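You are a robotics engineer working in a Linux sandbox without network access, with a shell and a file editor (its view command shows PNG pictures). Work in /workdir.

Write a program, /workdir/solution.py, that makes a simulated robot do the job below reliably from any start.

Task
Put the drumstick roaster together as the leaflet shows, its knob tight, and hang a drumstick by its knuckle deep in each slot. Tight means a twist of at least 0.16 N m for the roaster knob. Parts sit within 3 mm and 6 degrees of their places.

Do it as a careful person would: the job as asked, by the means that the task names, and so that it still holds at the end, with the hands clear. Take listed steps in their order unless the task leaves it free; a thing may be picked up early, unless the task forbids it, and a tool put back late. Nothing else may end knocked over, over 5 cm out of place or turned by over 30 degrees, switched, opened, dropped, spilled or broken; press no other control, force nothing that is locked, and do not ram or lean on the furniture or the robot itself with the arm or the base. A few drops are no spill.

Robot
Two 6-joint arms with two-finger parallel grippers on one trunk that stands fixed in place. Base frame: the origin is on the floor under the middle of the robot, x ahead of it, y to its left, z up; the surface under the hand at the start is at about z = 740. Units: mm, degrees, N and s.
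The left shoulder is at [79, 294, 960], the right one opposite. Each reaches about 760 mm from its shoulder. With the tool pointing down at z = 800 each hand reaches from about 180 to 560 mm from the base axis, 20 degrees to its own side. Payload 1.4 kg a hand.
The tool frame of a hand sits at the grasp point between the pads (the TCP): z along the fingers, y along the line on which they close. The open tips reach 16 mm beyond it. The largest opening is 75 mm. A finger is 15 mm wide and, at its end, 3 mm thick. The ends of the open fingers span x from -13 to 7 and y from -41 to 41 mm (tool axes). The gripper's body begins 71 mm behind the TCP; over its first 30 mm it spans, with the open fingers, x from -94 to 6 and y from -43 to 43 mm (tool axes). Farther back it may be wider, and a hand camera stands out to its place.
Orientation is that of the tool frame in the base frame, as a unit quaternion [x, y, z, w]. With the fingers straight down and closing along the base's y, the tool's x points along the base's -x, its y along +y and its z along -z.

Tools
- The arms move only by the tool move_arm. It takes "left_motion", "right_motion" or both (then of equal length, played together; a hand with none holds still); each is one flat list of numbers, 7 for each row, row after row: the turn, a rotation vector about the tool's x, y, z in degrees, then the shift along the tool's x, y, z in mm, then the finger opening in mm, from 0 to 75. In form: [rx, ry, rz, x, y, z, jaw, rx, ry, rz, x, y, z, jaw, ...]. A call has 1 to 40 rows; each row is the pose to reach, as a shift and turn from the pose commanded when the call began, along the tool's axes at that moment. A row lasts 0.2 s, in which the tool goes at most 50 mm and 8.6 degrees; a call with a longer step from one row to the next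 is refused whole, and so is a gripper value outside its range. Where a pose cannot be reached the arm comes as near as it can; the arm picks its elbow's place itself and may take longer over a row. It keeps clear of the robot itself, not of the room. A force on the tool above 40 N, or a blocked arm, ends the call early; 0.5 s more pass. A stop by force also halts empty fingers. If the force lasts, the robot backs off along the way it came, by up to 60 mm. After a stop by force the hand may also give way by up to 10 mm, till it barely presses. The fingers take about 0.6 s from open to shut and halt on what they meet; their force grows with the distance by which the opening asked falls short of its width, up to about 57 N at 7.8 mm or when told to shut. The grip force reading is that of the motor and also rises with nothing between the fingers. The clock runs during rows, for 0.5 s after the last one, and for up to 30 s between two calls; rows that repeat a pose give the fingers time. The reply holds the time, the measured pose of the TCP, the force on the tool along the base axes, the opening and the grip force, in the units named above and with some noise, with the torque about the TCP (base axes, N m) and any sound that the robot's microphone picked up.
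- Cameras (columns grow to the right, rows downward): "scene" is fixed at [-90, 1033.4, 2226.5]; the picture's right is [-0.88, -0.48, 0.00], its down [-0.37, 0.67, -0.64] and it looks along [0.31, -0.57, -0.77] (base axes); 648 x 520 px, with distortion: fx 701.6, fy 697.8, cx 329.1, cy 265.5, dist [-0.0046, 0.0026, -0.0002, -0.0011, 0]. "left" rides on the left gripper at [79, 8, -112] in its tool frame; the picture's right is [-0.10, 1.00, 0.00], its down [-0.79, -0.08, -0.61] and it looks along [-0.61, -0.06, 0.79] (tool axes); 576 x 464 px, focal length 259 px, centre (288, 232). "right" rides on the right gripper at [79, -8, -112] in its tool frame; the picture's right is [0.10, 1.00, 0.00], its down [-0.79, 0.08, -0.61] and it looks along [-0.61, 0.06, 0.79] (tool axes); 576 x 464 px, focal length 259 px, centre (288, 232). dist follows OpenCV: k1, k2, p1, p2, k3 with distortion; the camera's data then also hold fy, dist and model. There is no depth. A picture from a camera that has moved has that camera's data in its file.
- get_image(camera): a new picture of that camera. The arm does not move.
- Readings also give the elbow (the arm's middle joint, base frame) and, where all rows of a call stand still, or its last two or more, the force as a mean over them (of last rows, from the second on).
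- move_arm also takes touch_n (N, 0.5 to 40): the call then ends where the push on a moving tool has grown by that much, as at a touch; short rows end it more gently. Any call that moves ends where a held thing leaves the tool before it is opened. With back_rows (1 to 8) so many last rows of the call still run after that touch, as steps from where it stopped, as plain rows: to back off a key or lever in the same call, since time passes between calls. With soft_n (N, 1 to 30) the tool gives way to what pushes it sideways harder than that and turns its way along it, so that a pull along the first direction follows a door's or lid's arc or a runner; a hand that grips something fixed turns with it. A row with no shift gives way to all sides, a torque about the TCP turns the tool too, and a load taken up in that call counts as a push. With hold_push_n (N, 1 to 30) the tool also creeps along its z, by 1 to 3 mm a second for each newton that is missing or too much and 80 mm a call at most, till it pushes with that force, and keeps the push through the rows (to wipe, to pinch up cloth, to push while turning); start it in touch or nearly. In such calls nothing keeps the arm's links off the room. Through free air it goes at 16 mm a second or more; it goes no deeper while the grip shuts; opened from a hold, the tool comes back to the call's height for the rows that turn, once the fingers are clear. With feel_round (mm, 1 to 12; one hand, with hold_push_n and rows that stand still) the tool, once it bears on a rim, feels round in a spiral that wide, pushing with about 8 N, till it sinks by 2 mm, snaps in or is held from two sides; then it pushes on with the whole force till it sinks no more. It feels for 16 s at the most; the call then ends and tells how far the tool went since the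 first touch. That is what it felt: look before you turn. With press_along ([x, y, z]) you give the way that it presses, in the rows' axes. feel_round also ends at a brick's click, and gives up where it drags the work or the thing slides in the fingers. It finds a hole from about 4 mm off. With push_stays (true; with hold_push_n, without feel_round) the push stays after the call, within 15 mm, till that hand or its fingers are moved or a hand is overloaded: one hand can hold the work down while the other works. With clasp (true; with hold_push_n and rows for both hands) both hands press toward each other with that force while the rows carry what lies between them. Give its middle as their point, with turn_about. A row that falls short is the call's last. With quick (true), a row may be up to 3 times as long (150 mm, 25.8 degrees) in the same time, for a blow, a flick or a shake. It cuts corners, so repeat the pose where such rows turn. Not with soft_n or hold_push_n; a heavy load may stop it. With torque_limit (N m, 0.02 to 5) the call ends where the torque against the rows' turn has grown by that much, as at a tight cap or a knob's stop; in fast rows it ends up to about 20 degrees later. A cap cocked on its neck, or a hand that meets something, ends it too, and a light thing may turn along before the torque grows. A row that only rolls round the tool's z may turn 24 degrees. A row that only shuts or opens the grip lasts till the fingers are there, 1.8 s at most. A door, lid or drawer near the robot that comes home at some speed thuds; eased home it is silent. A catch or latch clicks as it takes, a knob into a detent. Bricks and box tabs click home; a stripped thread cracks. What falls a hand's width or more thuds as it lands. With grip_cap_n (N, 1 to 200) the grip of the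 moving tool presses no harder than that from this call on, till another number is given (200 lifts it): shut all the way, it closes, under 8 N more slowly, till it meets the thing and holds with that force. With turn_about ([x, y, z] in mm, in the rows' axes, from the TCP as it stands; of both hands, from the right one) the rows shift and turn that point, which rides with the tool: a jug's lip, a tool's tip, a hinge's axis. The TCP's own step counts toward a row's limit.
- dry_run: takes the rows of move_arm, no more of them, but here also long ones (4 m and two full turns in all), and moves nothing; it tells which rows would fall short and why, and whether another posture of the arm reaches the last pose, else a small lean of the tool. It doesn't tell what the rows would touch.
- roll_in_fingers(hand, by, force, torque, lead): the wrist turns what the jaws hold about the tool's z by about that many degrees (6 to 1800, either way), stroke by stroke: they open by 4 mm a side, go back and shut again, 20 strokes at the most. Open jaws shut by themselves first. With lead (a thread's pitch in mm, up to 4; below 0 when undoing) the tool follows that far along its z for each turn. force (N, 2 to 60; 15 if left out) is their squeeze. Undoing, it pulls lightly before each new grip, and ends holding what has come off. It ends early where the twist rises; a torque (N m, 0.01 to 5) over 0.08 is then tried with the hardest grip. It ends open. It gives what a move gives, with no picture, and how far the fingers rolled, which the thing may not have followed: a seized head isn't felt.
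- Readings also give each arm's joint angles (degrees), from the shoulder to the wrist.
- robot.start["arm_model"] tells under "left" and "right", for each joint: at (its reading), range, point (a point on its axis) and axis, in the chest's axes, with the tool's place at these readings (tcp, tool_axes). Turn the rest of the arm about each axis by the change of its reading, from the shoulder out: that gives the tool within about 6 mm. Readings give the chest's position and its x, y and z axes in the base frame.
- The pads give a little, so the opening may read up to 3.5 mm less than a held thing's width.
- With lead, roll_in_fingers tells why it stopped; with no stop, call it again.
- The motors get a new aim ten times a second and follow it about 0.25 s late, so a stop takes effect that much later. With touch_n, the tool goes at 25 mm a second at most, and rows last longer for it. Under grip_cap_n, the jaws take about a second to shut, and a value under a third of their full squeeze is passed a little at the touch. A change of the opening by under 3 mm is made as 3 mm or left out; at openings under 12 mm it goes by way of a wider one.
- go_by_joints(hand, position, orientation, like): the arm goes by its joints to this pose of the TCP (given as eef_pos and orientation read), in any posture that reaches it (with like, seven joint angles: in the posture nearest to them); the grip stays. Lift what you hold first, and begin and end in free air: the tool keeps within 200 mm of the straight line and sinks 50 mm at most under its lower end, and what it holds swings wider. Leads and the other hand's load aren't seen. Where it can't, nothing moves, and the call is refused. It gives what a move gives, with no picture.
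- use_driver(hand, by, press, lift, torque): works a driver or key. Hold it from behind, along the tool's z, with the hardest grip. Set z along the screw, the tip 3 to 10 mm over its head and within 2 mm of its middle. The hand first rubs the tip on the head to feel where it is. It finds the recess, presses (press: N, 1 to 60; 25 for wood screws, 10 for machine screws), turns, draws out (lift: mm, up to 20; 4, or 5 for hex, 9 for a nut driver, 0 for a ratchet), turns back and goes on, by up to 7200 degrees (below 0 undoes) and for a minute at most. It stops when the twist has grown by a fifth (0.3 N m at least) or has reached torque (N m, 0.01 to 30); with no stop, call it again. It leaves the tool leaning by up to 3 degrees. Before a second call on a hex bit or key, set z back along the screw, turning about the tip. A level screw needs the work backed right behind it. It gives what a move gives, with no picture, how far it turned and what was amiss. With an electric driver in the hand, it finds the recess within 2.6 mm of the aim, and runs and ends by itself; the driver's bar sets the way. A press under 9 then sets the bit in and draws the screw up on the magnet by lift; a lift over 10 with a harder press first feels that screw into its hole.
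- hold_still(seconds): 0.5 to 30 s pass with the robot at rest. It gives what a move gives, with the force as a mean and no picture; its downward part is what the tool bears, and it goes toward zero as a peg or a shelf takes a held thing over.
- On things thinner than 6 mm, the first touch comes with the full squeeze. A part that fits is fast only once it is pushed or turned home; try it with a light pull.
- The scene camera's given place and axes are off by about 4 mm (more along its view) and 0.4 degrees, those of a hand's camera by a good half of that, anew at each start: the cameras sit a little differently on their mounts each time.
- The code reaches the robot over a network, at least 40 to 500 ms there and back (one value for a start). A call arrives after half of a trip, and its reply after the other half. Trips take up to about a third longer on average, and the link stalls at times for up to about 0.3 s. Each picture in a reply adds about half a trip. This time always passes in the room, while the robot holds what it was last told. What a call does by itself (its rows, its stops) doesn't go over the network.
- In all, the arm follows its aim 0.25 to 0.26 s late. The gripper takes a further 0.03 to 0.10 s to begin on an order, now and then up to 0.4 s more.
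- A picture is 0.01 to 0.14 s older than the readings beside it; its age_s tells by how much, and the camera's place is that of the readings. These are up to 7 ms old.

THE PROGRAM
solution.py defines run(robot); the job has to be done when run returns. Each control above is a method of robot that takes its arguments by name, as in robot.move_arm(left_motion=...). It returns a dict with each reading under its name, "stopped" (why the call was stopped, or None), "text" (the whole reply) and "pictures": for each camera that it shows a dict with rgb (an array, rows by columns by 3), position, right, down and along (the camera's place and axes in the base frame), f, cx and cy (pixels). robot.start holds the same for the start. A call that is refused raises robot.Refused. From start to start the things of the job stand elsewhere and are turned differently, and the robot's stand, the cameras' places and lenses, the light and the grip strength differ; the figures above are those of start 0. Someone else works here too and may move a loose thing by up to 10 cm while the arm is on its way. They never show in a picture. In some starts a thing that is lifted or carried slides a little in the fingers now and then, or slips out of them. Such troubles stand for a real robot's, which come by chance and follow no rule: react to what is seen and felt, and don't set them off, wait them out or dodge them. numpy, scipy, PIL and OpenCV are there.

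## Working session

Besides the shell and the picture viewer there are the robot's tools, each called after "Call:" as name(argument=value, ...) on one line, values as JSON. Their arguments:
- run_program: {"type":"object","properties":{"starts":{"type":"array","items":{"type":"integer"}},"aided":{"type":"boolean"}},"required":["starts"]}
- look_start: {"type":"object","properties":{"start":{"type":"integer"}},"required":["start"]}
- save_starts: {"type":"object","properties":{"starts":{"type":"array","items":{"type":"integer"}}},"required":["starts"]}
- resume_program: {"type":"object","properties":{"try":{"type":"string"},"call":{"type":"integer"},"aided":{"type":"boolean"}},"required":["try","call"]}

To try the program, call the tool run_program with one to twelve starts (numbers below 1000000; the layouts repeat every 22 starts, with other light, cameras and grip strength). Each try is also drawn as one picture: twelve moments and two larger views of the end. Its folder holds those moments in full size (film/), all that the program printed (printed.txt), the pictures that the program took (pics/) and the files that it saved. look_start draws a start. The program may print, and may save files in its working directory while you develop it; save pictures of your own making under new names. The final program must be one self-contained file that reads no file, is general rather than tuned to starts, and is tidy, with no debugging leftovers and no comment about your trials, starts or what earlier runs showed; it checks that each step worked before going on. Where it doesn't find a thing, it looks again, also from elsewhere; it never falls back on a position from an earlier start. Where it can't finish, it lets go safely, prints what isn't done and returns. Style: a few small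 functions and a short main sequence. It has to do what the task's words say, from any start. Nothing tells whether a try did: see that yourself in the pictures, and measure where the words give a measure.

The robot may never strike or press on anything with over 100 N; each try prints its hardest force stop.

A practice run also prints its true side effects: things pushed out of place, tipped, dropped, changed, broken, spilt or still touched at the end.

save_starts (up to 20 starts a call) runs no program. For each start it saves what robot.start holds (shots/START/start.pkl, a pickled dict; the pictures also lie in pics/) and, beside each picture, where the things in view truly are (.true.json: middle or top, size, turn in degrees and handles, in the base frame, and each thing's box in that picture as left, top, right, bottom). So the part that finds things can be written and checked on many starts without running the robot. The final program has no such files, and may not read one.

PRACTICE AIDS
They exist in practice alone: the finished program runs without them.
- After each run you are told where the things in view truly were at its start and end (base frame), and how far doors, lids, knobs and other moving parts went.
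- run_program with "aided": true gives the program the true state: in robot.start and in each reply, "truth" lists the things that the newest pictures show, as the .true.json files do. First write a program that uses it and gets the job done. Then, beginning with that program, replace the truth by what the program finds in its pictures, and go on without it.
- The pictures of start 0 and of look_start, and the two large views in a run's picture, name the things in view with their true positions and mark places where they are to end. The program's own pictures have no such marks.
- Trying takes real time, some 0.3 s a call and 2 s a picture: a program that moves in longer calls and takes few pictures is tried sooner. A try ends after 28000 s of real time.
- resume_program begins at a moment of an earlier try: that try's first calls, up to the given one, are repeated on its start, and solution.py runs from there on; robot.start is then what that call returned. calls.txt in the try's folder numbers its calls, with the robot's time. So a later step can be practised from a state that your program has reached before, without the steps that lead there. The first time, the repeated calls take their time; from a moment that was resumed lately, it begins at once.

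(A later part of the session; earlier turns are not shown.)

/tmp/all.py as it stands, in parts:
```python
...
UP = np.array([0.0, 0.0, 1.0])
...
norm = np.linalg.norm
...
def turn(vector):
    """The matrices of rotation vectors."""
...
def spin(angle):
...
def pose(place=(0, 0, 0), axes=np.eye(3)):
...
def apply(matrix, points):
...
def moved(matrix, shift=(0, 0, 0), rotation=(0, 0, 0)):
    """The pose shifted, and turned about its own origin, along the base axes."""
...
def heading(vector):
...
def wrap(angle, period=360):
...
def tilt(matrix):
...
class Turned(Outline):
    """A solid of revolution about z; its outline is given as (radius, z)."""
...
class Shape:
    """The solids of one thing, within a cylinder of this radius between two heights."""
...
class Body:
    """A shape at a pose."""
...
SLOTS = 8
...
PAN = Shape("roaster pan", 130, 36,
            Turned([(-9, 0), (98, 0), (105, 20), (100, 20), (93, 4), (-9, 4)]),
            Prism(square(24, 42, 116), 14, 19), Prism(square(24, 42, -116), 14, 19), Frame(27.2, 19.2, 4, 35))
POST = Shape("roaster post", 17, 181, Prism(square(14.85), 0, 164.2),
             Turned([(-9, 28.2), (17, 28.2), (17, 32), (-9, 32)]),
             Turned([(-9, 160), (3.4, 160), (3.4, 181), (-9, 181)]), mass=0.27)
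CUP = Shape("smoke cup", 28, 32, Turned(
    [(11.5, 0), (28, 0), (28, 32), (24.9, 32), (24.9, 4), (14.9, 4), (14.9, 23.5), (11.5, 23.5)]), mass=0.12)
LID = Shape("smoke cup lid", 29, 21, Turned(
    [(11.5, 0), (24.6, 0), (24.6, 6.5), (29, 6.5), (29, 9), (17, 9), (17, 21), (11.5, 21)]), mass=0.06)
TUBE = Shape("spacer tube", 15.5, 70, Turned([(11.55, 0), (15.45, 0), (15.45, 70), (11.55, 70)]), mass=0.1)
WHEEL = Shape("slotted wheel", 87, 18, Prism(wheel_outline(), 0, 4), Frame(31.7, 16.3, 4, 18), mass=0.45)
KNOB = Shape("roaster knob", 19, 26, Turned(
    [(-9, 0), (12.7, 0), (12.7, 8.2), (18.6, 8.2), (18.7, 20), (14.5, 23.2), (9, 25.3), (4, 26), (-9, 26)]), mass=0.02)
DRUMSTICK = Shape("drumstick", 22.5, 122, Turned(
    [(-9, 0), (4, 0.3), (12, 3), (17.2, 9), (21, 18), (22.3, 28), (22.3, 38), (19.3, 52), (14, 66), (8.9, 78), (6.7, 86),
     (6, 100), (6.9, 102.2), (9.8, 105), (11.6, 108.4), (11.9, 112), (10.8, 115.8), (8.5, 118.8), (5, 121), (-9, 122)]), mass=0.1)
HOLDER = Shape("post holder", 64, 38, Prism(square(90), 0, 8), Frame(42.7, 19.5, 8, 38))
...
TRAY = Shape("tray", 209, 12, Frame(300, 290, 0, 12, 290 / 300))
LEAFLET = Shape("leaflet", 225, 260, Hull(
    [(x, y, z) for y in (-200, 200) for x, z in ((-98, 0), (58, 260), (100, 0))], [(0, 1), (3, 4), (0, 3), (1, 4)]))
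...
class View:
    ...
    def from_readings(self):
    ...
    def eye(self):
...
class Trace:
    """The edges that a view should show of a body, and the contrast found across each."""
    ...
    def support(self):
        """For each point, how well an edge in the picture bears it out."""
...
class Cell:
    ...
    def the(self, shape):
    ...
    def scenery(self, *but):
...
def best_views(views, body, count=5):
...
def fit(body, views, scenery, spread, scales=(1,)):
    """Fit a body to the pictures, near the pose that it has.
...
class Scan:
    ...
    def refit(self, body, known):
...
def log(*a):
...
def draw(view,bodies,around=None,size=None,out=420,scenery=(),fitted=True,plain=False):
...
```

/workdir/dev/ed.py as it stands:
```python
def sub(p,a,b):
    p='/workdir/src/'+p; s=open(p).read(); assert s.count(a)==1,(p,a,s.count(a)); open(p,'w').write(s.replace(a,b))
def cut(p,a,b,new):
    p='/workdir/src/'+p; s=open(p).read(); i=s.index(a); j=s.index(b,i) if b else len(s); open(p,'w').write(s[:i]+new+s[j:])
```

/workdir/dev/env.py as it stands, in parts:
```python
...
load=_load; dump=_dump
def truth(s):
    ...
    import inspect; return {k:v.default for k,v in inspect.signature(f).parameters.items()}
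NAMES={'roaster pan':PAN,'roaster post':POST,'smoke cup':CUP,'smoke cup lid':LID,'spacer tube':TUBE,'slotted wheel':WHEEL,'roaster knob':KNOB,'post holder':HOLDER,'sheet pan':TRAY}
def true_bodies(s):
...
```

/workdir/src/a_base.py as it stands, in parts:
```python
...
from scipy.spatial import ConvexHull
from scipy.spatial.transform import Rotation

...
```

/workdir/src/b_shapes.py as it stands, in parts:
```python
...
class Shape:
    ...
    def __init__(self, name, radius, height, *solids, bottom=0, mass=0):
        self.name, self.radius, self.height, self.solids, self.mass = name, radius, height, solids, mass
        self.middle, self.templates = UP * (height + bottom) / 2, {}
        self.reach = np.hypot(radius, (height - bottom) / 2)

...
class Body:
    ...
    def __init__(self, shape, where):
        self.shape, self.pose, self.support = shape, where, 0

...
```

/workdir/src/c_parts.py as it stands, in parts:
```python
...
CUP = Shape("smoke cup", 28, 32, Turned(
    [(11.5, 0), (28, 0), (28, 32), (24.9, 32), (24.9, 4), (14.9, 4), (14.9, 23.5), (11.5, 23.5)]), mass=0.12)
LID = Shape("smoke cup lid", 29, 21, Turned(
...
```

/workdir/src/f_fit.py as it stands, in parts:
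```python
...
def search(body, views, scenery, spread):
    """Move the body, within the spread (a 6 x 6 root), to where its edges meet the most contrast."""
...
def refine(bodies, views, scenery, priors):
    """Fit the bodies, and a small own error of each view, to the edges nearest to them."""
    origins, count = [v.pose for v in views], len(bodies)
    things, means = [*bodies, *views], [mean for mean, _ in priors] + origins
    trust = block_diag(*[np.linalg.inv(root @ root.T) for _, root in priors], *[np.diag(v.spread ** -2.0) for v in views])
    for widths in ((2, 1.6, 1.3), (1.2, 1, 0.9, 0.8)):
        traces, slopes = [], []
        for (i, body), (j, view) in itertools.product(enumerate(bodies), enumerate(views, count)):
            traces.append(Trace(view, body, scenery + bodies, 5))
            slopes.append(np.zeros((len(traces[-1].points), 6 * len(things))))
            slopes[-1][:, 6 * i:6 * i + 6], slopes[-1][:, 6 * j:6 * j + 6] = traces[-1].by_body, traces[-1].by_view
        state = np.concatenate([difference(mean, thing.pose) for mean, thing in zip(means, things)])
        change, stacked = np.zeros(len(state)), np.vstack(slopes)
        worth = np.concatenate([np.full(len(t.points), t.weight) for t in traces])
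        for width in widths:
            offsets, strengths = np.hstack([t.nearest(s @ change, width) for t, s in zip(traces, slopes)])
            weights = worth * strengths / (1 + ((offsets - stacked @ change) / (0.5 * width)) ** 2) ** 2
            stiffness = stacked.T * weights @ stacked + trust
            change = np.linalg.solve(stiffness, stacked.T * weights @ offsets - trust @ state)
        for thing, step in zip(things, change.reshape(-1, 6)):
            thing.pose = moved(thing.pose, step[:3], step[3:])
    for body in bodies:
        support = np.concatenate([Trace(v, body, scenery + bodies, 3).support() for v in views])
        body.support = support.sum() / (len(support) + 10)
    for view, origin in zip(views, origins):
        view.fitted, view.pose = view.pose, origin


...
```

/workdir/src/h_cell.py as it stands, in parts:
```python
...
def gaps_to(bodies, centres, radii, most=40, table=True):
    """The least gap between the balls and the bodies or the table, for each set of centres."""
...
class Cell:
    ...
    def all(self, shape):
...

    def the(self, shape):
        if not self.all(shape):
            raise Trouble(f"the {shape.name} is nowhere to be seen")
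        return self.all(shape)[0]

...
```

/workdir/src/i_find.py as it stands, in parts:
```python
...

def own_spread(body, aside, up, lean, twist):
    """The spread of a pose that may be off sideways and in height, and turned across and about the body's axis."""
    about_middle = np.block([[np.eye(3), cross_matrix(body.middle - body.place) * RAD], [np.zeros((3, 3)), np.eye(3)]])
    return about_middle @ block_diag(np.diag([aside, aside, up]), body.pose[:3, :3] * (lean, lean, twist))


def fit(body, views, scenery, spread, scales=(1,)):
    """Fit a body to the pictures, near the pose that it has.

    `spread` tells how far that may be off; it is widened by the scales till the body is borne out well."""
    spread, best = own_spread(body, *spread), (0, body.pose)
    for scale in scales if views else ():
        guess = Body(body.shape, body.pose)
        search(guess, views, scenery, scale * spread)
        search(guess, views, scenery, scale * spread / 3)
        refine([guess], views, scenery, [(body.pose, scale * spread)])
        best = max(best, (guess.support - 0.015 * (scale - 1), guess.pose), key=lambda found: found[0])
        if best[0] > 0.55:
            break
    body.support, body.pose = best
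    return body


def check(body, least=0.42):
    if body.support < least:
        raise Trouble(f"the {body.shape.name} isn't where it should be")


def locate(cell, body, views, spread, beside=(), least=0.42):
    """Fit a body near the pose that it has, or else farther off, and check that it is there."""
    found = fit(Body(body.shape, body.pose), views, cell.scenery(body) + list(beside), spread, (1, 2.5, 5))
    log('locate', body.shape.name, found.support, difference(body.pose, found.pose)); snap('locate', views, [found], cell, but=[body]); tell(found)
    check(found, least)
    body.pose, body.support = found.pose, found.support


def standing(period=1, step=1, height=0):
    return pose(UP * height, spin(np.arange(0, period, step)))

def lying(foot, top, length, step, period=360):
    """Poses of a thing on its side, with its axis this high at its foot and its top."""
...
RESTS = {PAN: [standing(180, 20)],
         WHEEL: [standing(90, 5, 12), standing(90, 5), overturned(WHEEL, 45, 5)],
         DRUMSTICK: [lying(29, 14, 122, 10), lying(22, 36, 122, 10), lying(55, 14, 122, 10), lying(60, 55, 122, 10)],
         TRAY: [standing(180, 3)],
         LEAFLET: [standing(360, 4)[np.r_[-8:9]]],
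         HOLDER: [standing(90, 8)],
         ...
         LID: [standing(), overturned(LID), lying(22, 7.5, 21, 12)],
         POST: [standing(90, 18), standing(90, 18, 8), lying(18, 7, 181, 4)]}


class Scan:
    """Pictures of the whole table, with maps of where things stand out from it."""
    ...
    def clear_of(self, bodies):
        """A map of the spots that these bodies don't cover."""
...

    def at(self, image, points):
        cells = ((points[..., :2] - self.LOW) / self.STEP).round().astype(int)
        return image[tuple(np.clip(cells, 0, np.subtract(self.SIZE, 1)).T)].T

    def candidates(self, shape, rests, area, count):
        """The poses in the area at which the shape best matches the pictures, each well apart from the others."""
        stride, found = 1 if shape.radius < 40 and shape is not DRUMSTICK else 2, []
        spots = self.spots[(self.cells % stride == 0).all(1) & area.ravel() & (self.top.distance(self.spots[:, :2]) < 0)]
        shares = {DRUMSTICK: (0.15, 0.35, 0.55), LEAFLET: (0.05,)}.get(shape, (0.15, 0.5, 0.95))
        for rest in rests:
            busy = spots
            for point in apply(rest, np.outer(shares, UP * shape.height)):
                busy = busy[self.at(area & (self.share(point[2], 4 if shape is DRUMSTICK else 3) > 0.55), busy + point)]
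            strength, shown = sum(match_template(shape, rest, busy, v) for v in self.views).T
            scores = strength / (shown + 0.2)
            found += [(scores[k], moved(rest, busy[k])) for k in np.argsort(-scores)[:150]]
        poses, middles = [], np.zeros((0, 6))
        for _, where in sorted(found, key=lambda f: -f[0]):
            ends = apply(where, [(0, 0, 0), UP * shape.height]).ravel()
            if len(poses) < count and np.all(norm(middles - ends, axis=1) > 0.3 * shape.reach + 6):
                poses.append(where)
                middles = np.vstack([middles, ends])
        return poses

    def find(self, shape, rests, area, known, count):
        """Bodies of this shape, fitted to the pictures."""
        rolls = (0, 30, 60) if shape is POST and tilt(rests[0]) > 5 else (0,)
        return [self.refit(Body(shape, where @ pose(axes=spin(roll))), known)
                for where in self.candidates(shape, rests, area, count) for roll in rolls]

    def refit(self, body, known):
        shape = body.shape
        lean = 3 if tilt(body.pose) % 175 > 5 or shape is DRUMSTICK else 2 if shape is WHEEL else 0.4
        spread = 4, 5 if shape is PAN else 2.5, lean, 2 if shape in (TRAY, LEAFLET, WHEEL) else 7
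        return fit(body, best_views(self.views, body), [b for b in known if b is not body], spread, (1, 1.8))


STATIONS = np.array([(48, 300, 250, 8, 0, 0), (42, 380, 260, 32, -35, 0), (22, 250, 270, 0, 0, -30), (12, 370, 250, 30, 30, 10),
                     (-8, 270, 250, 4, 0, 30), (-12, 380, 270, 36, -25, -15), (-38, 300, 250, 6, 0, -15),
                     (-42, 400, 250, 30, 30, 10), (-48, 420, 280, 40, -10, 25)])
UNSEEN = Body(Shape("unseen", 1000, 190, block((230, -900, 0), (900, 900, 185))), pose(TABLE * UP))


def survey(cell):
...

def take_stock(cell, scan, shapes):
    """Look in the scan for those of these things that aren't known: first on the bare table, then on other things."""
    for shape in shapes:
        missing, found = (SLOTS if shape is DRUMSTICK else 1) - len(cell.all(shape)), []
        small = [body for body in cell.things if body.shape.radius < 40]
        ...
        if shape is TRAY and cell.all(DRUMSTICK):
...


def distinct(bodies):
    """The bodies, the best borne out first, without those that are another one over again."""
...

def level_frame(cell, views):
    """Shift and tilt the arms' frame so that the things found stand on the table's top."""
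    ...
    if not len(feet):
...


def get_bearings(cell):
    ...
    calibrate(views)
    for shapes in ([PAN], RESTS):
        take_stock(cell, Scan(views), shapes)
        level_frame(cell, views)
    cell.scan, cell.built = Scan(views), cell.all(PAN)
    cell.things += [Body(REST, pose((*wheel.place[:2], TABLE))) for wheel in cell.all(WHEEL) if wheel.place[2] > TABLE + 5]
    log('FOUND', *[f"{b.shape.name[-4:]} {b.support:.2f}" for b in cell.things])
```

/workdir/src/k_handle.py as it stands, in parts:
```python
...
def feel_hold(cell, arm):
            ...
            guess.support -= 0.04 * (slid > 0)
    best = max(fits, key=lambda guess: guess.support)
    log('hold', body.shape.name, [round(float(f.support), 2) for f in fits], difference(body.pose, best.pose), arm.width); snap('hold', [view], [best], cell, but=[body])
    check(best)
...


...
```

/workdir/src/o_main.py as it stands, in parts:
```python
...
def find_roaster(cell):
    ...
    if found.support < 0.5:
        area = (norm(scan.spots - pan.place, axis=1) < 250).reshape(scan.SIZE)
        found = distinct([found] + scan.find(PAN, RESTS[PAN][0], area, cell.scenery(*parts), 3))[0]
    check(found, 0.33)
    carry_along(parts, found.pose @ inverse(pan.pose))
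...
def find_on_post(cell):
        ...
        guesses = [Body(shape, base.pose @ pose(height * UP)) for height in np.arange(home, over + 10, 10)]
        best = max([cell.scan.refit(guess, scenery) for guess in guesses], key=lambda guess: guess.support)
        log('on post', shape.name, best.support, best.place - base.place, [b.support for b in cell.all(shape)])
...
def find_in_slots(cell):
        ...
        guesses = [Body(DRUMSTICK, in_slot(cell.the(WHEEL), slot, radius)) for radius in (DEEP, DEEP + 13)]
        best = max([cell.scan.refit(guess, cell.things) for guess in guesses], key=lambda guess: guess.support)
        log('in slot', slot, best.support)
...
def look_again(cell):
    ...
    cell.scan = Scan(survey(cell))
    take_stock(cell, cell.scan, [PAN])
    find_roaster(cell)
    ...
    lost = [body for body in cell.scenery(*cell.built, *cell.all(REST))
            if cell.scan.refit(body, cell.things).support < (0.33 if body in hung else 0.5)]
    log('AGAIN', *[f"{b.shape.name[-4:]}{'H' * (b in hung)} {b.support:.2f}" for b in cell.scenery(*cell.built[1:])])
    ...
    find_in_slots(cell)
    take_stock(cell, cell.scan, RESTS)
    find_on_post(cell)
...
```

View /workdir/viz/m1.png

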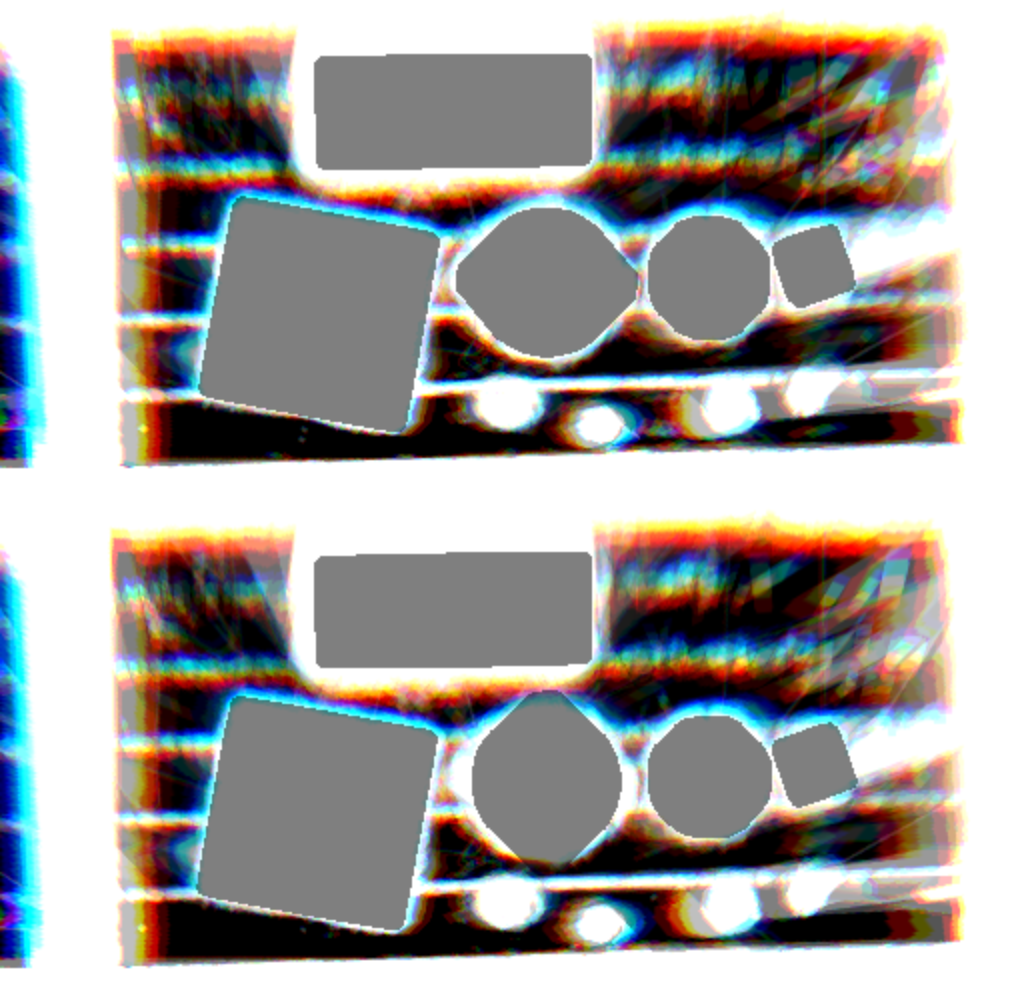

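```bash
cd /workdir/dev; cat > t42.py <<'E'
from env import *
def flipped(body):
    skin=body.shape.skin; waist=skin[norm(skin[:,:2],axis=1)>0.95*body.shape.radius,2].mean()
    return Body(body.shape, body.pose@pose(2*waist*UP,turn((180,0,0))))
for f in sorted(glob.glob('/workdir/runs/03[01]*/snap/*_locate.pkl')+glob.glob('/workdir/runs/03[01]*/snap/*_hold.pkl')):
    if os.path.getsize(f)<10: continue
    n=int(f.split('/')[-1][:4])
    if n>420: continue
    views,(b,),s=load(f)
    if b.shape not in (CUP,LID,KNOB,WHEEL) or ('locate' in f and len(views)<2): continue
    g=fit(flipped(b),views,s,(2,2,2,1),(1,2.5))
    print(f.split('/')[3],f.split('/')[-1][:-4],b.shape.name[-4:],'%.2f %.2f'%(b.support,g.support),'tilt %.0f'%tilt(b.pose), '<<<' if g.support>b.support-0.05 else '')
E
time python t42.py | awk '{printf "%s | ", $0; if (NR%3==0) print ""}'
```

```text
030_start13 0076_locate  cup 0.57 0.48 tilt 0  | 030_start13 0085_hold  cup 0.64 0.58 tilt 2  | 030_start13 0088_hold  cup 0.74 0.68 tilt 1  | 
030_start13 0110_locate  lid 0.69 0.43 tilt 0  | 030_start4 0075_locate  cup 0.45 0.36 tilt 0  | 030_start4 0083_hold  cup 0.59 0.56 tilt 2 <<< | 
030_start4 0086_hold  cup 0.63 0.56 tilt 1  | 030_start4 0108_locate  lid 0.65 0.39 tilt 1  | 030_start4 0116_hold  lid 0.60 0.42 tilt 2  | 
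030_start4 0118_hold  lid 0.62 0.41 tilt 1  | 030_start4 0170_locate heel 0.73 0.75 tilt 0 <<< | 030_start4 0178_hold heel 0.68 0.68 tilt 1 <<< | 
030_start4 0181_hold heel 0.66 0.65 tilt 1 <<< | 030_start4 0203_locate knob 0.62 0.43 tilt 1  | 030_start4 0211_hold knob 0.54 0.37 tilt 1  | 
030_start4 0213_hold knob 0.61 0.40 tilt 1  | 030_start4 0249_locate heel 0.68 0.69 tilt 0 <<< | 030_start4 0268_locate heel 0.58 0.60 tilt 0 <<< | 
031_start13 0075_locate  cup 0.60 0.49 tilt 0  | 031_start13 0084_hold  cup 0.62 0.55 tilt 2  | 031_start13 0131_locate  cup 0.45 0.54 tilt 91 <<< | 
031_start13 0139_hold  cup 0.52 0.67 tilt 91 <<< | 031_start13 0142_hold  cup 0.51 0.70 tilt 0 <<< | 031_start13 0202_locate  cup 0.68 0.70 tilt 0 <<< | 
031_start13 0211_hold  cup 0.71 0.72 tilt 2 <<< | 031_start13 0214_hold  cup 0.70 0.71 tilt 1 <<< | 031_start13 0274_locate  cup 0.69 0.70 tilt 0 <<< | 
031_start13 0282_hold  cup 0.70 0.70 tilt 1 <<< | 031_start13 0285_hold  cup 0.73 0.76 tilt 0 <<< | 031_start13 0344_locate  cup 0.68 0.72 tilt 0 <<< | 
031_start13 0352_hold  cup 0.74 0.77 tilt 2 <<< | 031_start13 0355_hold  cup 0.73 0.74 tilt 1 <<< | 031_start13 0415_locate  cup 0.65 0.68 tilt 1 <<< | 
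031_start19 0075_locate  cup 0.59 0.54 tilt 0  | 031_start19 0084_hold  cup 0.55 0.57 tilt 4 <<< | 031_start19 0088_hold  cup 0.62 0.63 tilt 1 <<< | 
031_start19 0110_locate  lid 0.56 0.36 tilt 1  | 031_start19 0118_hold  lid 0.51 0.36 tilt 1  | 031_start19 0121_hold  lid 0.58 0.45 tilt 2  | 
031_start19 0174_locate heel 0.68 0.70 tilt 1 <<< | 031_start19 0183_hold heel 0.65 0.66 tilt 1 <<< | 031_start19 0186_hold heel 0.66 0.68 tilt 1 <<< | 
031_start19 0207_locate knob 0.63 0.41 tilt 2  | 031_start19 0216_hold knob 0.57 0.38 tilt 2  | 031_start19 0218_hold knob 0.58 0.37 tilt 1  | 
031_start19 0254_locate heel 0.62 0.63 tilt 1 <<< | 031_start3 0076_locate  cup 0.55 0.45 tilt 0  | 031_start3 0084_hold  cup 0.68 0.62 tilt 1  | 
031_start3 0088_hold  cup 0.68 0.65 tilt 1 <<< | 031_start3 0110_locate  lid 0.64 0.42 tilt 0  | 031_start3 0118_hold  lid 0.56 0.49 tilt 0  | 
031_start3 0122_hold  lid 0.61 0.42 tilt 0  | 031_start3 0175_locate heel 0.73 0.73 tilt 6 <<< | 031_start3 0184_hold heel 0.64 0.57 tilt 7  | 
031_start3 0187_hold heel 0.63 0.58 tilt 0  | 031_start3 0209_locate knob 0.63 0.45 tilt 1  | 031_start3 0217_hold knob 0.53 0.49 tilt 0 <<< | 
031_start3 0220_hold knob 0.65 0.54 tilt 1  | 031_start3 0257_locate heel 0.73 0.69 tilt 0 <<< | 031_start3 0277_locate heel 0.79 0.80 tilt 0 <<< | 
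real	0m8.108s
user	0m15.350s
sys	0m0.178s
```

```bash
cd /workdir/dev; cat > t43.py <<'E'
from env import *
def flipped(body):
    skin=body.shape.skin; waist=skin[norm(skin[:,:2],axis=1)>0.95*body.shape.radius,2].mean()
    return Body(body.shape, body.pose@pose(2*waist*UP,turn((180,0,0))))
rows=[]
for f in ('031_start13/snap/0202_locate','031_start13/snap/0211_hold','031_start19/snap/0075_locate','031_start19/snap/0084_hold','030_start4/snap/0075_locate'):
    views,(b,),s=load(f'/workdir/runs/{f}.pkl'); g=fit(flipped(b),views,s,(2,2,2,1),(1,2.5))
    rows.append(np.vstack([draw(views[-1],[b],None,42,300,s,plain=True),draw(views[-1],[b],None,42,300,s),draw(views[-1],[g],None,42,300,s)]))
cv2.imwrite('/workdir/viz/m1.png',np.hstack(rows))
E
python t43.py
```

```text
(no output)
```

View /workdir/viz/m1.png

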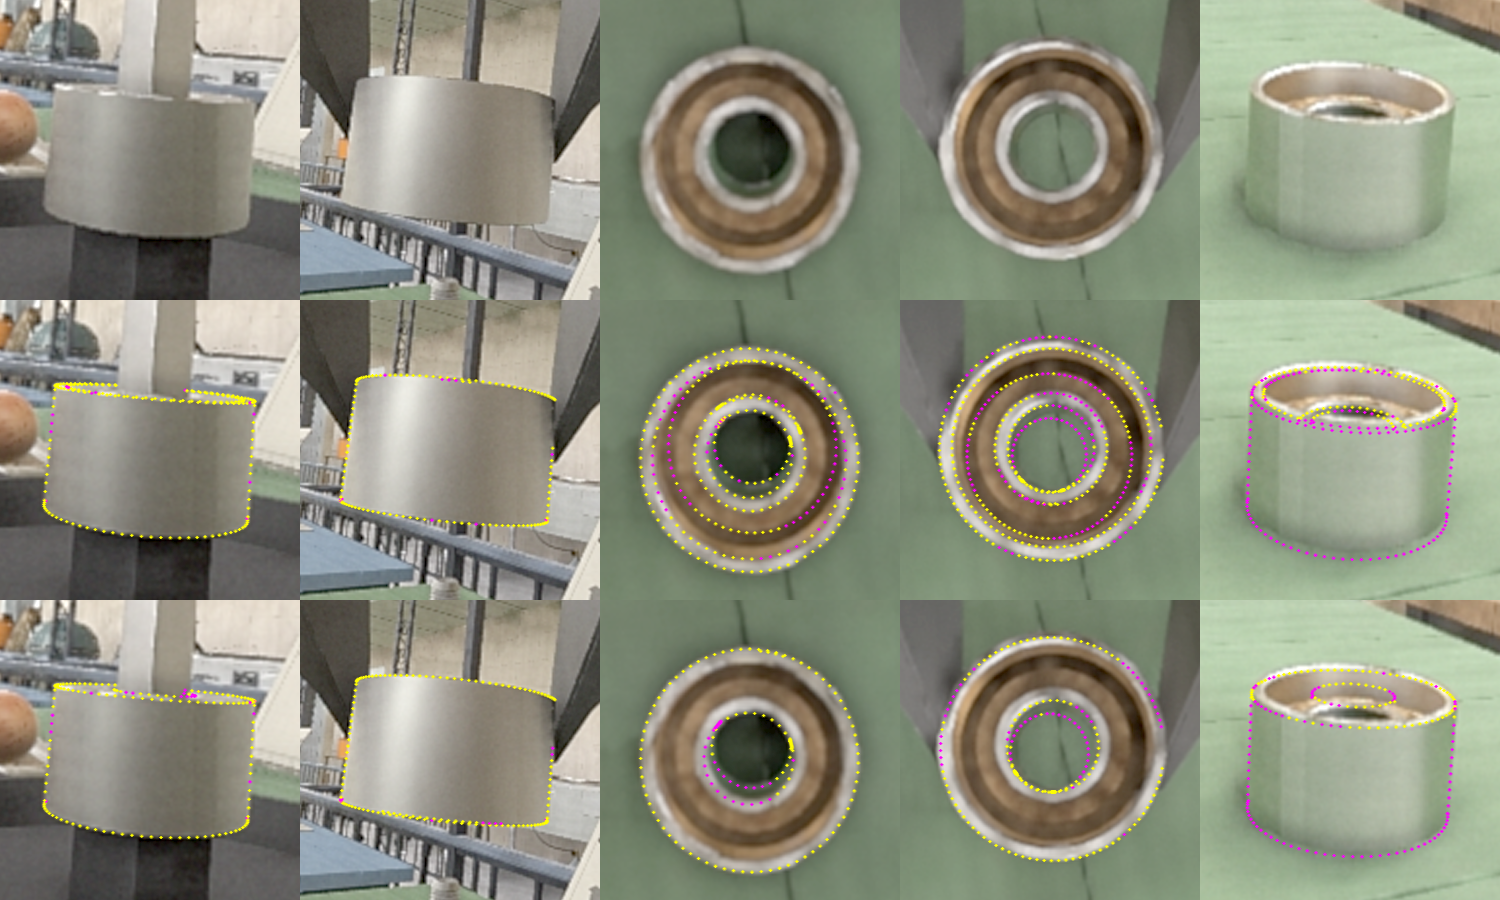

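```bash
cd /workdir/dev; cat > t44.py <<'E'
from env import *
def flipped(body):
    skin=body.shape.skin; waist=skin[norm(skin[:,:2],axis=1)>0.95*body.shape.radius,2].mean()
    return Body(body.shape, body.pose@pose(2*waist*UP,turn((180,0,0))))
S=[load(f'/workdir/runs/{f}.pkl') for f in ('030_start13/snap/0076_locate','031_start19/snap/0075_locate','031_start19/snap/0084_hold','030_start4/snap/0075_locate','031_start3/snap/0084_hold')]
for z in (4,10,13,15,17,19,21):
    sh=Shape('c',28,32,Turned([(11.5, 0), (28, 0), (28, 32), (24.9, 32), (24.9, z), (14.9, z), (14.9, 23.5), (11.5, 23.5)]))
    print(z,[round(float(fit(Body(sh,b.pose),v,s,(1,1,1,1)).support),2) for v,(b,),s in S])
def ev(b,views,s):
    t=np.concatenate([Trace(v,b,s,3).support() for v in views]); return (t-0.35).sum(),len(t)
for f in sorted(glob.glob('/workdir/runs/03[01]*/cp_*.pkl')):
    n=int(f.split('_')[-1][:-4])
    cell,tag,_=load(f) if n<330 else (0,'',0)
    if tag!='start of work' or '031_start9' in f: continue
    out=[]
    for sh in (CUP,LID,KNOB,WHEEL):
        b=cell.the(sh); s=cell.scenery(b); sc=cell.scan; b=sc.refit(Body(sh,b.pose),s); g=sc.refit(flipped(b),s); vs=best_views(sc.views,b)
        out.append('%s T%.0f %.2f/%.2f  %.0f(%d)/%.0f(%d)'%(sh.name[-4:],tilt(b.pose),b.support,g.support,*ev(b,vs,s),*ev(g,vs,s)))
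    print(f[14:],' | '.join(out))
E
time python t44.py
```

```text
4 [0.57, 0.6, 0.55, 0.45, 0.68]
10 [0.56, 0.59, 0.57, 0.45, 0.68]
13 [0.56, 0.59, 0.57, 0.45, 0.68]
15 [0.57, 0.59, 0.59, 0.45, 0.68]
17 [0.57, 0.6, 0.6, 0.45, 0.67]
19 [0.57, 0.62, 0.62, 0.45, 0.68]
21 [0.58, 0.63, 0.58, 0.46, 0.68]
030_start13/cp_158.pkl  cup T1 0.75/0.75  169(411)/117(287) |  lid T1 0.50/0.56  76(499)/118(536) | knob T0 0.69/0.50  67(184)/41(245) | heel T0 0.73/0.74  427(1375)/354(1083)
030_start13/cp_38.pkl  cup T0 0.60/0.52  163(650)/60(353) |  lid T0 0.73/0.52  213(568)/101(583) | knob T0 0.74/0.52  84(197)/47(259) | heel T0 0.70/0.71  343(1289)/292(1020)
030_start4/cp_38.pkl  cup T0 0.59/0.47  155(678)/43(391) |  lid T0 0.81/0.54  239(597)/100(624) | knob T1 0.69/0.51  69(204)/44(356) | heel T0 0.71/0.68  347(1525)/276(1116)
031_start13/cp_126.pkl  cup T90 0.41/0.49  42(675)/56(418) |  lid T0 0.72/0.48  193(548)/66(551) | knob T0 0.72/0.51  72(182)/44(247) | heel T1 0.73/0.73  441(1382)/363(1084)
031_start13/cp_197.pkl  cup T0 0.57/0.76  131(653)/143(383) |  lid T0 0.73/0.53  207(554)/98(564) | knob T0 0.74/0.52  81(193)/48(259) | heel T0 0.70/0.70  357(1333)/308(1047)
031_start13/cp_269.pkl  cup T0 0.52/0.77  103(597)/143(346) |  lid T0 0.73/0.52  212(566)/102(585) | knob T0 0.75/0.52  81(196)/48(261) | heel T0 0.70/0.71  396(1406)/337(1108)
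031_start13/cp_38.pkl  cup T0 0.60/0.55  161(642)/64(353) |  lid T0 0.72/0.51  212(570)/94(584) | knob T0 0.75/0.53  85(197)/50(259) | heel T0 0.70/0.71  366(1292)/305(1018)
031_start19/cp_38.pkl  cup T0 0.51/0.45  81(610)/30(344) |  lid T0 0.64/0.50  133(459)/71(498) | knob T0 0.60/0.49  22(70)/20(111) | heel T1 0.66/0.67  271(1542)/258(1201)
031_start3/cp_38.pkl  cup T1 0.66/0.54  189(633)/64(340) |  lid T0 0.74/0.54  222(599)/109(610) | knob T1 0.75/0.52  86(216)/59(335) | heel T6 0.69/0.69  359(1272)/293(1013)
real	0m29.141s
user	0m44.732s
sys	0m3.438s
```

```bash
cd /workdir/dev; cat > e1.py <<'E'
from ed import *
sub('c_parts.py','(24.9, 4), (14.9, 4), (14.9, 23.5)','(24.9, 19), (14.9, 19), (14.9, 23.5)')
sub('b_shapes.py','self.shape, self.pose, self.support = shape, where, 0','self.shape, self.pose, self.support, self.evidence = shape, where, 0, 0')
sub('f_fit.py','body.support = support.sum() / (len(support) + 10)','body.support, body.evidence = support.sum() / (len(support) + 10), (support - 0.38).sum()')
cut('i_find.py','def fit(','def check(','''def fit(body, views, scenery, spread, scales=(1,)):
    """Fit a body to the pictures, near the pose that it has.

    `spread` tells how far that may be off; it is widened by the scales till the body is borne out well."""
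    spread, best = own_spread(body, *spread), Body(body.shape, body.pose)
    for scale in scales if views else ():
        guess = Body(body.shape, body.pose)
        search(guess, views, scenery, scale * spread)
        search(guess, views, scenery, scale * spread / 3)
        refine([guess], views, scenery, [(body.pose, scale * spread)])
        guess.support -= 0.015 * (scale - 1)
        best = max(best, guess, key=lambda found: found.support)
        if best.support > 0.55:
            break
    body.pose, body.support, body.evidence = best.pose, best.support, best.evidence
    return body


def other_way_round(body, views, scenery):
    """Turn the body end over end if the pictures speak clearly for that; tells whether they do."""
    if body.shape not in (CUP, LID, KNOB, WHEEL):
        return False
    waist = body.shape.skin[norm(body.shape.skin[:, :2], axis=1) > 0.95 * body.shape.radius, 2].mean()
    turned = fit(Body(body.shape, body.pose @ pose(2 * waist * UP, turn((180, 0, 0)))), views, scenery, (2, 2, 2, 1), (1, 2.5))
    log('   flip', body.shape.name, body.evidence, turned.evidence)
    better = turned.evidence > body.evidence + 0.05 * abs(body.evidence) + 8
    if better:
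        body.pose, body.support, body.evidence = turned.pose, turned.support, turned.evidence
    return better


''')
sub('i_find.py','body.pose, body.support = found.pose, found.support','body.pose, body.support, body.evidence = found.pose, found.support, found.evidence')
E
python e1.py; cat > t42.py <<'E'
from env import *
import env
L=[]
env.log=lambda *a:L.append(a[2:])
for f in sorted(glob.glob('/workdir/runs/03[01]*/snap/*_locate.pkl')+glob.glob('/workdir/runs/03[01]*/snap/*_hold.pkl')):
    n=int(f.split('/')[-1][:4])
    if n>300: continue
    views,(b,),s=load(f)
    if b.shape not in (CUP,LID,KNOB,WHEEL) or ('locate' in f and len(views)<2): continue
    fit(b,views,s,(1,1,1,1)); r=other_way_round(b,views,s)
    print(f.split('/')[3][2:],f.split('/')[-1][:6],b.shape.name[-4:],'%.0f %.0f'%L[-1], '<<<' if r else '')
E
time python t42.py | awk '{printf "%s | ", $0; if (NR%4==0) print ""}'
```

```text
0_start13 0076_l  cup 111 40  | 0_start13 0085_h  cup 80 53  | 0_start13 0088_h  cup 111 75  | 0_start13 0110_l  lid 159 28  | 
0_start4 0075_l  cup 46 -4  | 0_start4 0083_h  cup 66 46  | 0_start4 0086_h  cup 78 54  | 0_start4 0108_l  lid 145 12  | 
0_start4 0116_h  lid 74 10  | 0_start4 0118_h  lid 77 13  | 0_start4 0170_l heel 514 426  | 0_start4 0178_h heel 277 214  | 
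0_start4 0181_h heel 258 191  | 0_start4 0203_l knob 59 18  | 0_start4 0211_h knob 29 8  | 0_start4 0213_h knob 40 7  | 
0_start4 0249_l heel 276 227  | 0_start4 0268_l heel 186 162  | 1_start13 0075_l  cup 124 45  | 1_start13 0084_h  cup 76 46  | 
1_start13 0131_l  cup 41 62 <<< | 1_start13 0139_h  cup 80 78  | 1_start13 0142_h  cup 72 86 <<< | 1_start13 0202_l  cup 130 105  | 
1_start13 0211_h  cup 51 57  | 1_start13 0214_h  cup 52 58  | 1_start13 0274_l  cup 130 105  | 1_start13 0282_h  cup 52 63 <<< | 
1_start13 0285_h  cup 57 75 <<< | 1_start19 0075_l  cup 165 57  | 1_start19 0084_h  cup 98 47  | 1_start19 0088_h  cup 141 58  | 
1_start19 0110_l  lid 94 -5  | 1_start19 0118_h  lid 44 -3  | 1_start19 0121_h  lid 63 24  | 1_start19 0174_l heel 373 314  | 
1_start19 0183_h heel 231 191  | 1_start19 0186_h heel 244 204  | 1_start19 0207_l knob 59 14  | 1_start19 0216_h knob 33 12  | 
1_start19 0218_h knob 35 7  | 1_start19 0254_l heel 215 186  | 1_start3 0076_l  cup 99 17  | 1_start3 0084_h  cup 88 60  | 
1_start3 0088_h  cup 89 67  | 1_start3 0110_l  lid 138 24  | 1_start3 0118_h  lid 64 47  | 1_start3 0122_h  lid 85 30  | 
1_start3 0175_l heel 473 378  | 1_start3 0184_h heel 192 141  | 1_start3 0187_h heel 185 144  | 1_start3 0209_l knob 66 25  | 
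1_start3 0217_h knob 24 26  | 1_start3 0220_h knob 45 42  | 1_start3 0257_l heel 325 223  | 1_start3 0277_l heel 400 329  | 
real	0m14.161s
user	0m26.615s
sys	0m0.191s
```

```bash
cd /workdir/dev; cat > e1.py <<'E'
from ed import *
sub('b_shapes.py','self.shape, self.pose, self.support, self.evidence = shape, where, 0, 0','self.shape, self.pose, self.support = shape, where, 0')
sub('f_fit.py','body.support, body.evidence = support.sum() / (len(support) + 10), (support - 0.38).sum()','body.support = support.sum() / (len(support) + 10)')
sub('i_find.py','body.pose, body.support, body.evidence = best.pose, best.support, best.evidence','body.pose, body.support = best.pose, best.support')
sub('i_find.py','body.pose, body.support, body.evidence = found.pose, found.support, found.evidence','body.pose, body.support = found.pose, found.support')
cut('i_find.py','def other_way_round(','def check(','''def evidence(body, views, scenery):
    """The length of the body's edges that the pictures bear out, less that of those that they don't."""
    traces = [Trace(view, body, scenery, 3) for view in views]
    return sum(((t.support() - 0.38) / np.exp(-cdist(t.pixels, t.pixels) ** 2 / 8).sum(1)).sum() for t in traces)


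def other_way_round(body, views, scenery):
    """Turn the body end over end if the pictures speak clearly for that; tells whether they do."""
    if body.shape not in (CUP, LID, KNOB, WHEEL):
        return False
    waist = body.shape.skin[norm(body.shape.skin[:, :2], axis=1) > 0.95 * body.shape.radius, 2].mean()
    turned = fit(Body(body.shape, body.pose @ pose(2 * waist * UP, turn((180, 0, 0)))), views, scenery, (2, 2, 2, 1), (1, 2.5))
    kept, other = evidence(body, views, scenery), evidence(turned, views, scenery)
    log('   flip', body.shape.name, kept, other)
    better = other > kept + 0.05 * abs(kept) + 4
    if better:
        body.pose, body.support = turned.pose, turned.support
    return better


''')
sub('a_base.py','from scipy.spatial.transform','from scipy.spatial.distance import cdist\nfrom scipy.spatial.transform')
E
python e1.py; time python t42.py | awk '{printf "%s | ", $0; if (NR%4==0) print ""}'
cat > t44.py <<'E'
from env import *
import env
L=[]
env.log=lambda *a:L.append(a[2:])
for f in sorted(glob.glob('/workdir/runs/03[01]*/cp_*.pkl')):
    n=int(f.split('_')[-1][:-4])
    cell,tag,_=load(f) if n<330 else (0,'',0)
    if tag!='start of work' or '031_start9' in f: continue
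    out=[]
    for sh in (CUP,LID,KNOB,WHEEL):
        b=cell.the(sh); s=cell.scenery(b); sc=cell.scan; b=sc.refit(Body(sh,b.pose),s); r=other_way_round(b,best_views(sc.views,b),s)
        out.append('%s %.0f/%.0f %s'%(sh.name[-4:],*L[-1],'<<<'*int(r)))
    print(f[14:],' | '.join(out))
E
python t44.py
```

```text
0_start13 0076_l  cup 18 14  | 0_start13 0085_h  cup 20 21  | 0_start13 0088_h  cup 36 34  | 0_start13 0110_l  lid 36 -3  | 
0_start4 0075_l  cup -11 -8  | 0_start4 0083_h  cup 15 19  | 0_start4 0086_h  cup 28 26  | 0_start4 0108_l  lid 57 -4  | 
0_start4 0116_h  lid 31 5  | 0_start4 0118_h  lid 33 4  | 0_start4 0170_l heel 33 33  | 0_start4 0178_h heel 134 112  | 
0_start4 0181_h heel 139 114  | 0_start4 0203_l knob 17 -8  | 0_start4 0211_h knob 12 2  | 0_start4 0213_h knob 16 3  | 
0_start4 0249_l heel 39 55 <<< | 0_start4 0268_l heel 64 52  | 1_start13 0075_l  cup 22 17  | 1_start13 0084_h  cup 19 19  | 
1_start13 0131_l  cup 12 29 <<< | 1_start13 0139_h  cup 37 37  | 1_start13 0142_h  cup 41 43  | 1_start13 0202_l  cup 30 28  | 
1_start13 0211_h  cup 24 25  | 1_start13 0214_h  cup 25 26  | 1_start13 0274_l  cup 35 34  | 1_start13 0282_h  cup 26 26  | 
1_start13 0285_h  cup 29 29  | 1_start19 0075_l  cup 60 22  | 1_start19 0084_h  cup 54 17  | 1_start19 0088_h  cup 80 33  | 
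1_start19 0110_l  lid 22 -12  | 1_start19 0118_h  lid 19 -1  | 1_start19 0121_h  lid 23 7  | 1_start19 0174_l heel 35 40  | 
1_start19 0183_h heel 113 99  | 1_start19 0186_h heel 128 115  | 1_start19 0207_l knob 17 3  | 1_start19 0216_h knob 15 6  | 
1_start19 0218_h knob 16 4  | 1_start19 0254_l heel 73 72  | 1_start3 0076_l  cup 1 -1  | 1_start3 0084_h  cup 28 28  | 
1_start3 0088_h  cup 29 31  | 1_start3 0110_l  lid 34 5  | 1_start3 0118_h  lid 19 7  | 1_start3 0122_h  lid 27 4  | 
1_start3 0175_l heel 168 142  | 1_start3 0184_h heel 74 56  | 1_start3 0187_h heel 68 53  | 1_start3 0209_l knob 25 6  | 
1_start3 0217_h knob 11 8  | 1_start3 0220_h knob 19 11  | 1_start3 0257_l heel 53 76 <<< | 1_start3 0277_l heel 15 38 <<< | 
030_start13/cp_158.pkl  cup 64/65  |  lid 19/27 <<< | knob 25/11  | heel 192/156 
030_start13/cp_38.pkl  cup 52/29  |  lid 80/22  | knob 32/14  | heel 142/128 
030_start4/cp_38.pkl  cup 41/13  |  lid 105/34  | knob 38/19  | heel 144/120 
031_start13/cp_126.pkl  cup 16/38 <<< |  lid 75/15  | knob 27/11  | heel 192/156 
031_start13/cp_197.pkl  cup 53/89 <<< |  lid 78/23  | knob 34/15  | heel 134/118 
031_start13/cp_269.pkl  cup 40/78 <<< |  lid 78/24  | knob 32/14  | heel 158/136 
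031_start13/cp_38.pkl  cup 68/37  |  lid 79/24  | knob 33/15  | heel 146/125 
031_start19/cp_38.pkl  cup 18/10  |  lid 48/17  | knob 11/6  | heel 113/114 
031_start3/cp_38.pkl  cup 68/33  |  lid 89/31  | knob 44/23  | heel 152/124 
real	0m14.059s
user	0m26.413s
sys	0m0.144s
```

```bash
cd /workdir/dev; cat > e1.py <<'E'
from ed import *
cut('i_find.py','def other_way_round(','def check(','''def right_way_round(body, views, scenery):
    """Turn the body end over end if the pictures speak clearly for that."""
    waist = body.shape.skin[norm(body.shape.skin[:, :2], axis=1) > 0.95 * body.shape.radius, 2].mean()
    turned = fit(Body(body.shape, body.pose @ pose(2 * waist * UP, turn((180, 0, 0)))), views, scenery, (2, 2, 2, 1), (1, 2.5))
    kept = evidence(body, views, scenery)
    if evidence(turned, views, scenery) > kept + 0.1 * abs(kept) + 3:
        body.pose, body.support = turned.pose, turned.support


''')
sub('i_find.py','''         POST: [standing(90, 18), standing(90, 18, 8), lying(18, 7, 181, 4)]}
''','''         POST: [np.vstack([standing(90, 18), standing(90, 18, 8)]), lying(18, 7, 181, 4)]}
# The order in which things are looked for; those of one group may be taken for each other.
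GROUPS = [PAN], [WHEEL], [DRUMSTICK], [TRAY], [LEAFLET], [HOLDER], [KNOB, TUBE, CUP, LID, POST]
''')
cut('i_find.py','    def find(self','STATIONS =','''    def find(self, shape, rests, area, known, count):
        """Bodies of this shape, fitted to the pictures."""
        rolls = (0, 90) if shape is PAN else (0, 30, 60) if shape is POST and tilt(rests[0]) > 5 else (0,)
        return [self.refit(Body(shape, where @ pose(axes=spin(roll))), known)
                for where in self.candidates(shape, rests, area, count) for roll in rolls]

    def refit(self, body, known):
        """Fit the body to the pictures; it counts against a small one if it floats, or lies within another."""
        shape, views, scenery = body.shape, best_views(self.views, body), [b for b in known if b is not body]
        lean = 3 if tilt(body.pose) % 175 > 5 or shape is DRUMSTICK else 2 if shape is WHEEL else 0.4
        fit(body, views, scenery, (4, 5 if shape is PAN else 2.5, lean, 2 if shape in (TRAY, LEAFLET, WHEEL) else 7), (1, 1.8))
        if shape in (CUP, LID, KNOB, WHEEL) and body.support > 0.35:
            right_way_round(body, views, scenery)
        if shape.small:
            body.support -= 0.01 * max(abs(gaps_to(scenery, apply(body.pose, shape.skin), 0)) - 6, 0)
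        return body


''')
sub('i_find.py','stride, found = 1 if shape.radius < 40 and shape is not DRUMSTICK else 2, []','stride, found = 1 if shape.small and shape is not DRUMSTICK else 2, []')
sub('b_shapes.py','self.reach = np.hypot(radius, (height - bottom) / 2)','self.reach, self.small = np.hypot(radius, (height - bottom) / 2), radius < 40')
cut('i_find.py','def take_stock(','def level_frame(','''def guesses(cell, scan, shape, stage):
    """Where a thing may be: at stage 0 as it usually rests, at 1 resting otherwise, at 2 on top of other things."""
    covers = [b for b in cell.things if (b.shape.small if stage == 2 else b.shape is not {DRUMSTICK: TRAY, POST: HOLDER}.get(shape))]
    area, found = scan.clear_of(covers), []
    if shape is TRAY and cell.all(DRUMSTICK) and stage == 0:
        area = scan.around(np.median([body.middle for body in cell.all(DRUMSTICK)], axis=0), 60)
    for rests in (RESTS[shape][:1], RESTS[shape][1:], RESTS[shape])[stage]:
        for height in (3, 15) if stage == 2 and shape.small else (0,):
            found += scan.find(shape, moved(rests, height * UP), area, cell.things, 2 * cell.missing(shape) + 1 + 2 * shape.small)
    return found


def take_stock(cell, scan, groups, doubtful=()):
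    """Look in the scan for those of these things that aren't known; the guesses that are borne out best are taken."""
    for shapes in groups:
        found = [body for body in doubtful if body.shape in shapes]
        for stage, least in enumerate((0.6, 0.55, 0.42) if shapes[0].radius < 100 else (0.45, 0.45, 0.42)):
            found += [body for shape in shapes if cell.missing(shape) for body in guesses(cell, scan, shape, stage)]
            for body in sorted(found, key=lambda body: -body.support):
                if cell.missing(body.shape) and body.support > least and not any(coincide(body, other) for other in cell.things):
                    cell.things.append(body)


def coincide(body, other):
    return body.shape.small and other.shape.small and norm(body.middle - other.middle) < max(body.shape.radius, other.shape.radius)


''')
sub('i_find.py','''    def at(self, image''','''    def around(self, point, radius):
        return (norm((self.spots - point)[:, :2], axis=1) < radius).reshape(self.SIZE)

    def at(self, image''')
sub('i_find.py','''    for shapes in ([PAN], RESTS):
        take_stock(cell, Scan(views), shapes)
''','''    for groups in (GROUPS[:1], GROUPS[:-1], GROUPS):
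        take_stock(cell, Scan(views), groups)
''')
sub('h_cell.py','''    def the(self''','''    def missing(self, shape):
        return max((SLOTS if shape is DRUMSTICK else 1) - len(self.all(shape)), 0)

    def the(self''')
sub('o_main.py','''        area = (norm(scan.spots - pan.place, axis=1) < 250).reshape(scan.SIZE)
        found = distinct([found] + scan.find(PAN, RESTS[PAN][0], area, cell.scenery(*parts), 3))[0]
''','''        found = best_of([found] + scan.find(PAN, RESTS[PAN][0], scan.around(pan.place, 250), cell.scenery(*parts), 3))
''')
sub('o_main.py','best = max([cell.scan.refit(guess, scenery) for guess in guesses], key=lambda guess: guess.support)','best = best_of([cell.scan.refit(guess, scenery) for guess in guesses])')
sub('o_main.py','best = max([cell.scan.refit(guess, cell.things) for guess in guesses], key=lambda guess: guess.support)','best = best_of([cell.scan.refit(guess, cell.things) for guess in guesses])')
sub('k_handle.py','best = max(fits, key=lambda guess: guess.support)','best = best_of(fits)')
sub('i_find.py','best = max(best, guess, key=lambda found: found.support)','best = best_of([best, guess])')
sub('i_find.py','''def own_spread(''','''def best_of(bodies):
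    return max(bodies, key=lambda body: body.support)


def own_spread(''')
sub('o_main.py','take_stock(cell, cell.scan, [PAN])','take_stock(cell, cell.scan, [[PAN]])')
sub('o_main.py','take_stock(cell, cell.scan, RESTS)','take_stock(cell, cell.scan, GROUPS, [body for body in lost if body not in hung])')
sub('o_main.py','(0.33 if body in hung else 0.5)]','(0.33 if body in hung else 0.6 if body.shape.small else 0.5)]')
E
python e1.py; grep -n "distinct\|radius < 40" ../src/*.py
cat > t45.py <<'E'
"""Redo the first stock-taking on saved surveys."""
from env import *
import env
for f in sys.argv[1:]:
    cell=load(f)[0]; s=int(f.split('start')[1].split('/')[0]); views=cell.scan.views; t=time.time()
    for a in cell.arms: a.chain.frame=np.eye(4)
    for v in views: v.from_readings()
    cell.things=[]
    for groups in (GROUPS[:1], GROUPS[:-1], GROUPS):
        take_stock(cell, Scan(views), groups); level_frame(cell, views)
    T=truth(s); out=[]
    for b in cell.things:
        c=[t for t in T if t['name'].endswith(b.shape.name) or (b.shape is TRAY and t['name']=='sheet pan')]
        e=min([norm((b.middle-t['centre'])[:2]) for t in c],default=-1)
        out.append(f"{b.shape.name[-4:]} {b.support:.2f}"+(f"({e:.0f})" if b.shape is not DRUMSTICK else '')+(f" T{tilt(b.pose):.0f}" if tilt(b.pose)>4 and b.shape is not DRUMSTICK else '')+(f" y{wrap(heading(b.pose[:,0])-c[0]['yaw'],180):.0f}" if b.shape is PAN else ''))
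    print(f[-24:],round(time.time()-t),' '.join(out).replace('tick ',''),flush=True)
E
python t45.py ../runs/03*_start9/cp_38.pkl ../runs/031_start{3,13,19}/cp_38.pkl ../runs/030_start4/cp_38.pkl ../runs/021_start{1,7}/cp_36.pkl
```

```text
../src/b_shapes.py:118:        self.reach, self.small = np.hypot(radius, (height - bottom) / 2), radius < 40
uns/030_start9/cp_38.pkl 68  pan 0.66(18) y1 heel 0.75(21) 0.78 0.76 0.72 0.71 0.71 0.71 0.70 0.70 tray 0.58(15) flet 0.67(-1) lder 0.75(26) knob 0.78(14)  lid 0.71(19) tube 0.70(22)  cup 0.64(13) post 0.70(29) T93
uns/031_start9/cp_38.pkl 71  pan 0.66(19) y2 heel 0.75(21) 0.78 0.76 0.71 0.71 0.71 0.71 0.71 0.67 tray 0.61(16) flet 0.68(-1) lder 0.75(26)  lid 0.75(19) knob 0.75(14) tube 0.72(23)  cup 0.65(14) post 0.71(30) T93
uns/031_start3/cp_38.pkl 64  pan 0.71(15) y2 heel 0.69(18) T6 0.75 0.71 0.70 0.70 0.68 0.66 0.64 0.64 tray 0.69(17) flet 0.71(-1) lder 0.79(-1) tube 0.80(14) knob 0.75(12)  lid 0.74(18)  cup 0.66(10) post 0.66(18) T94
ns/031_start13/cp_38.pkl 75  pan 0.64(8) y-1 heel 0.66(8) 0.78 0.73 0.71 0.69 0.68 0.67 0.67 0.63 tray 0.65(-1) flet 0.73(-1) lder 0.75(8) knob 0.75(7) tube 0.72(7)  lid 0.72(6)  cup 0.62(5) post 0.60(6)
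ns/031_start19/cp_38.pkl 283  pan 0.59(6) y0 heel 0.66(3) 0.76 0.70 0.67 0.67 0.66 0.65 0.63 0.63 tray 0.59(-1) flet 0.65(-1) lder 0.63(-1)  lid 0.64(6) tube 0.64(6) knob 0.61(6)  cup 0.54(5) post 0.54(6)
Still running in the background as job /tmp/bash_jobs.1000/71a30e919dfe (pid 7196).
```

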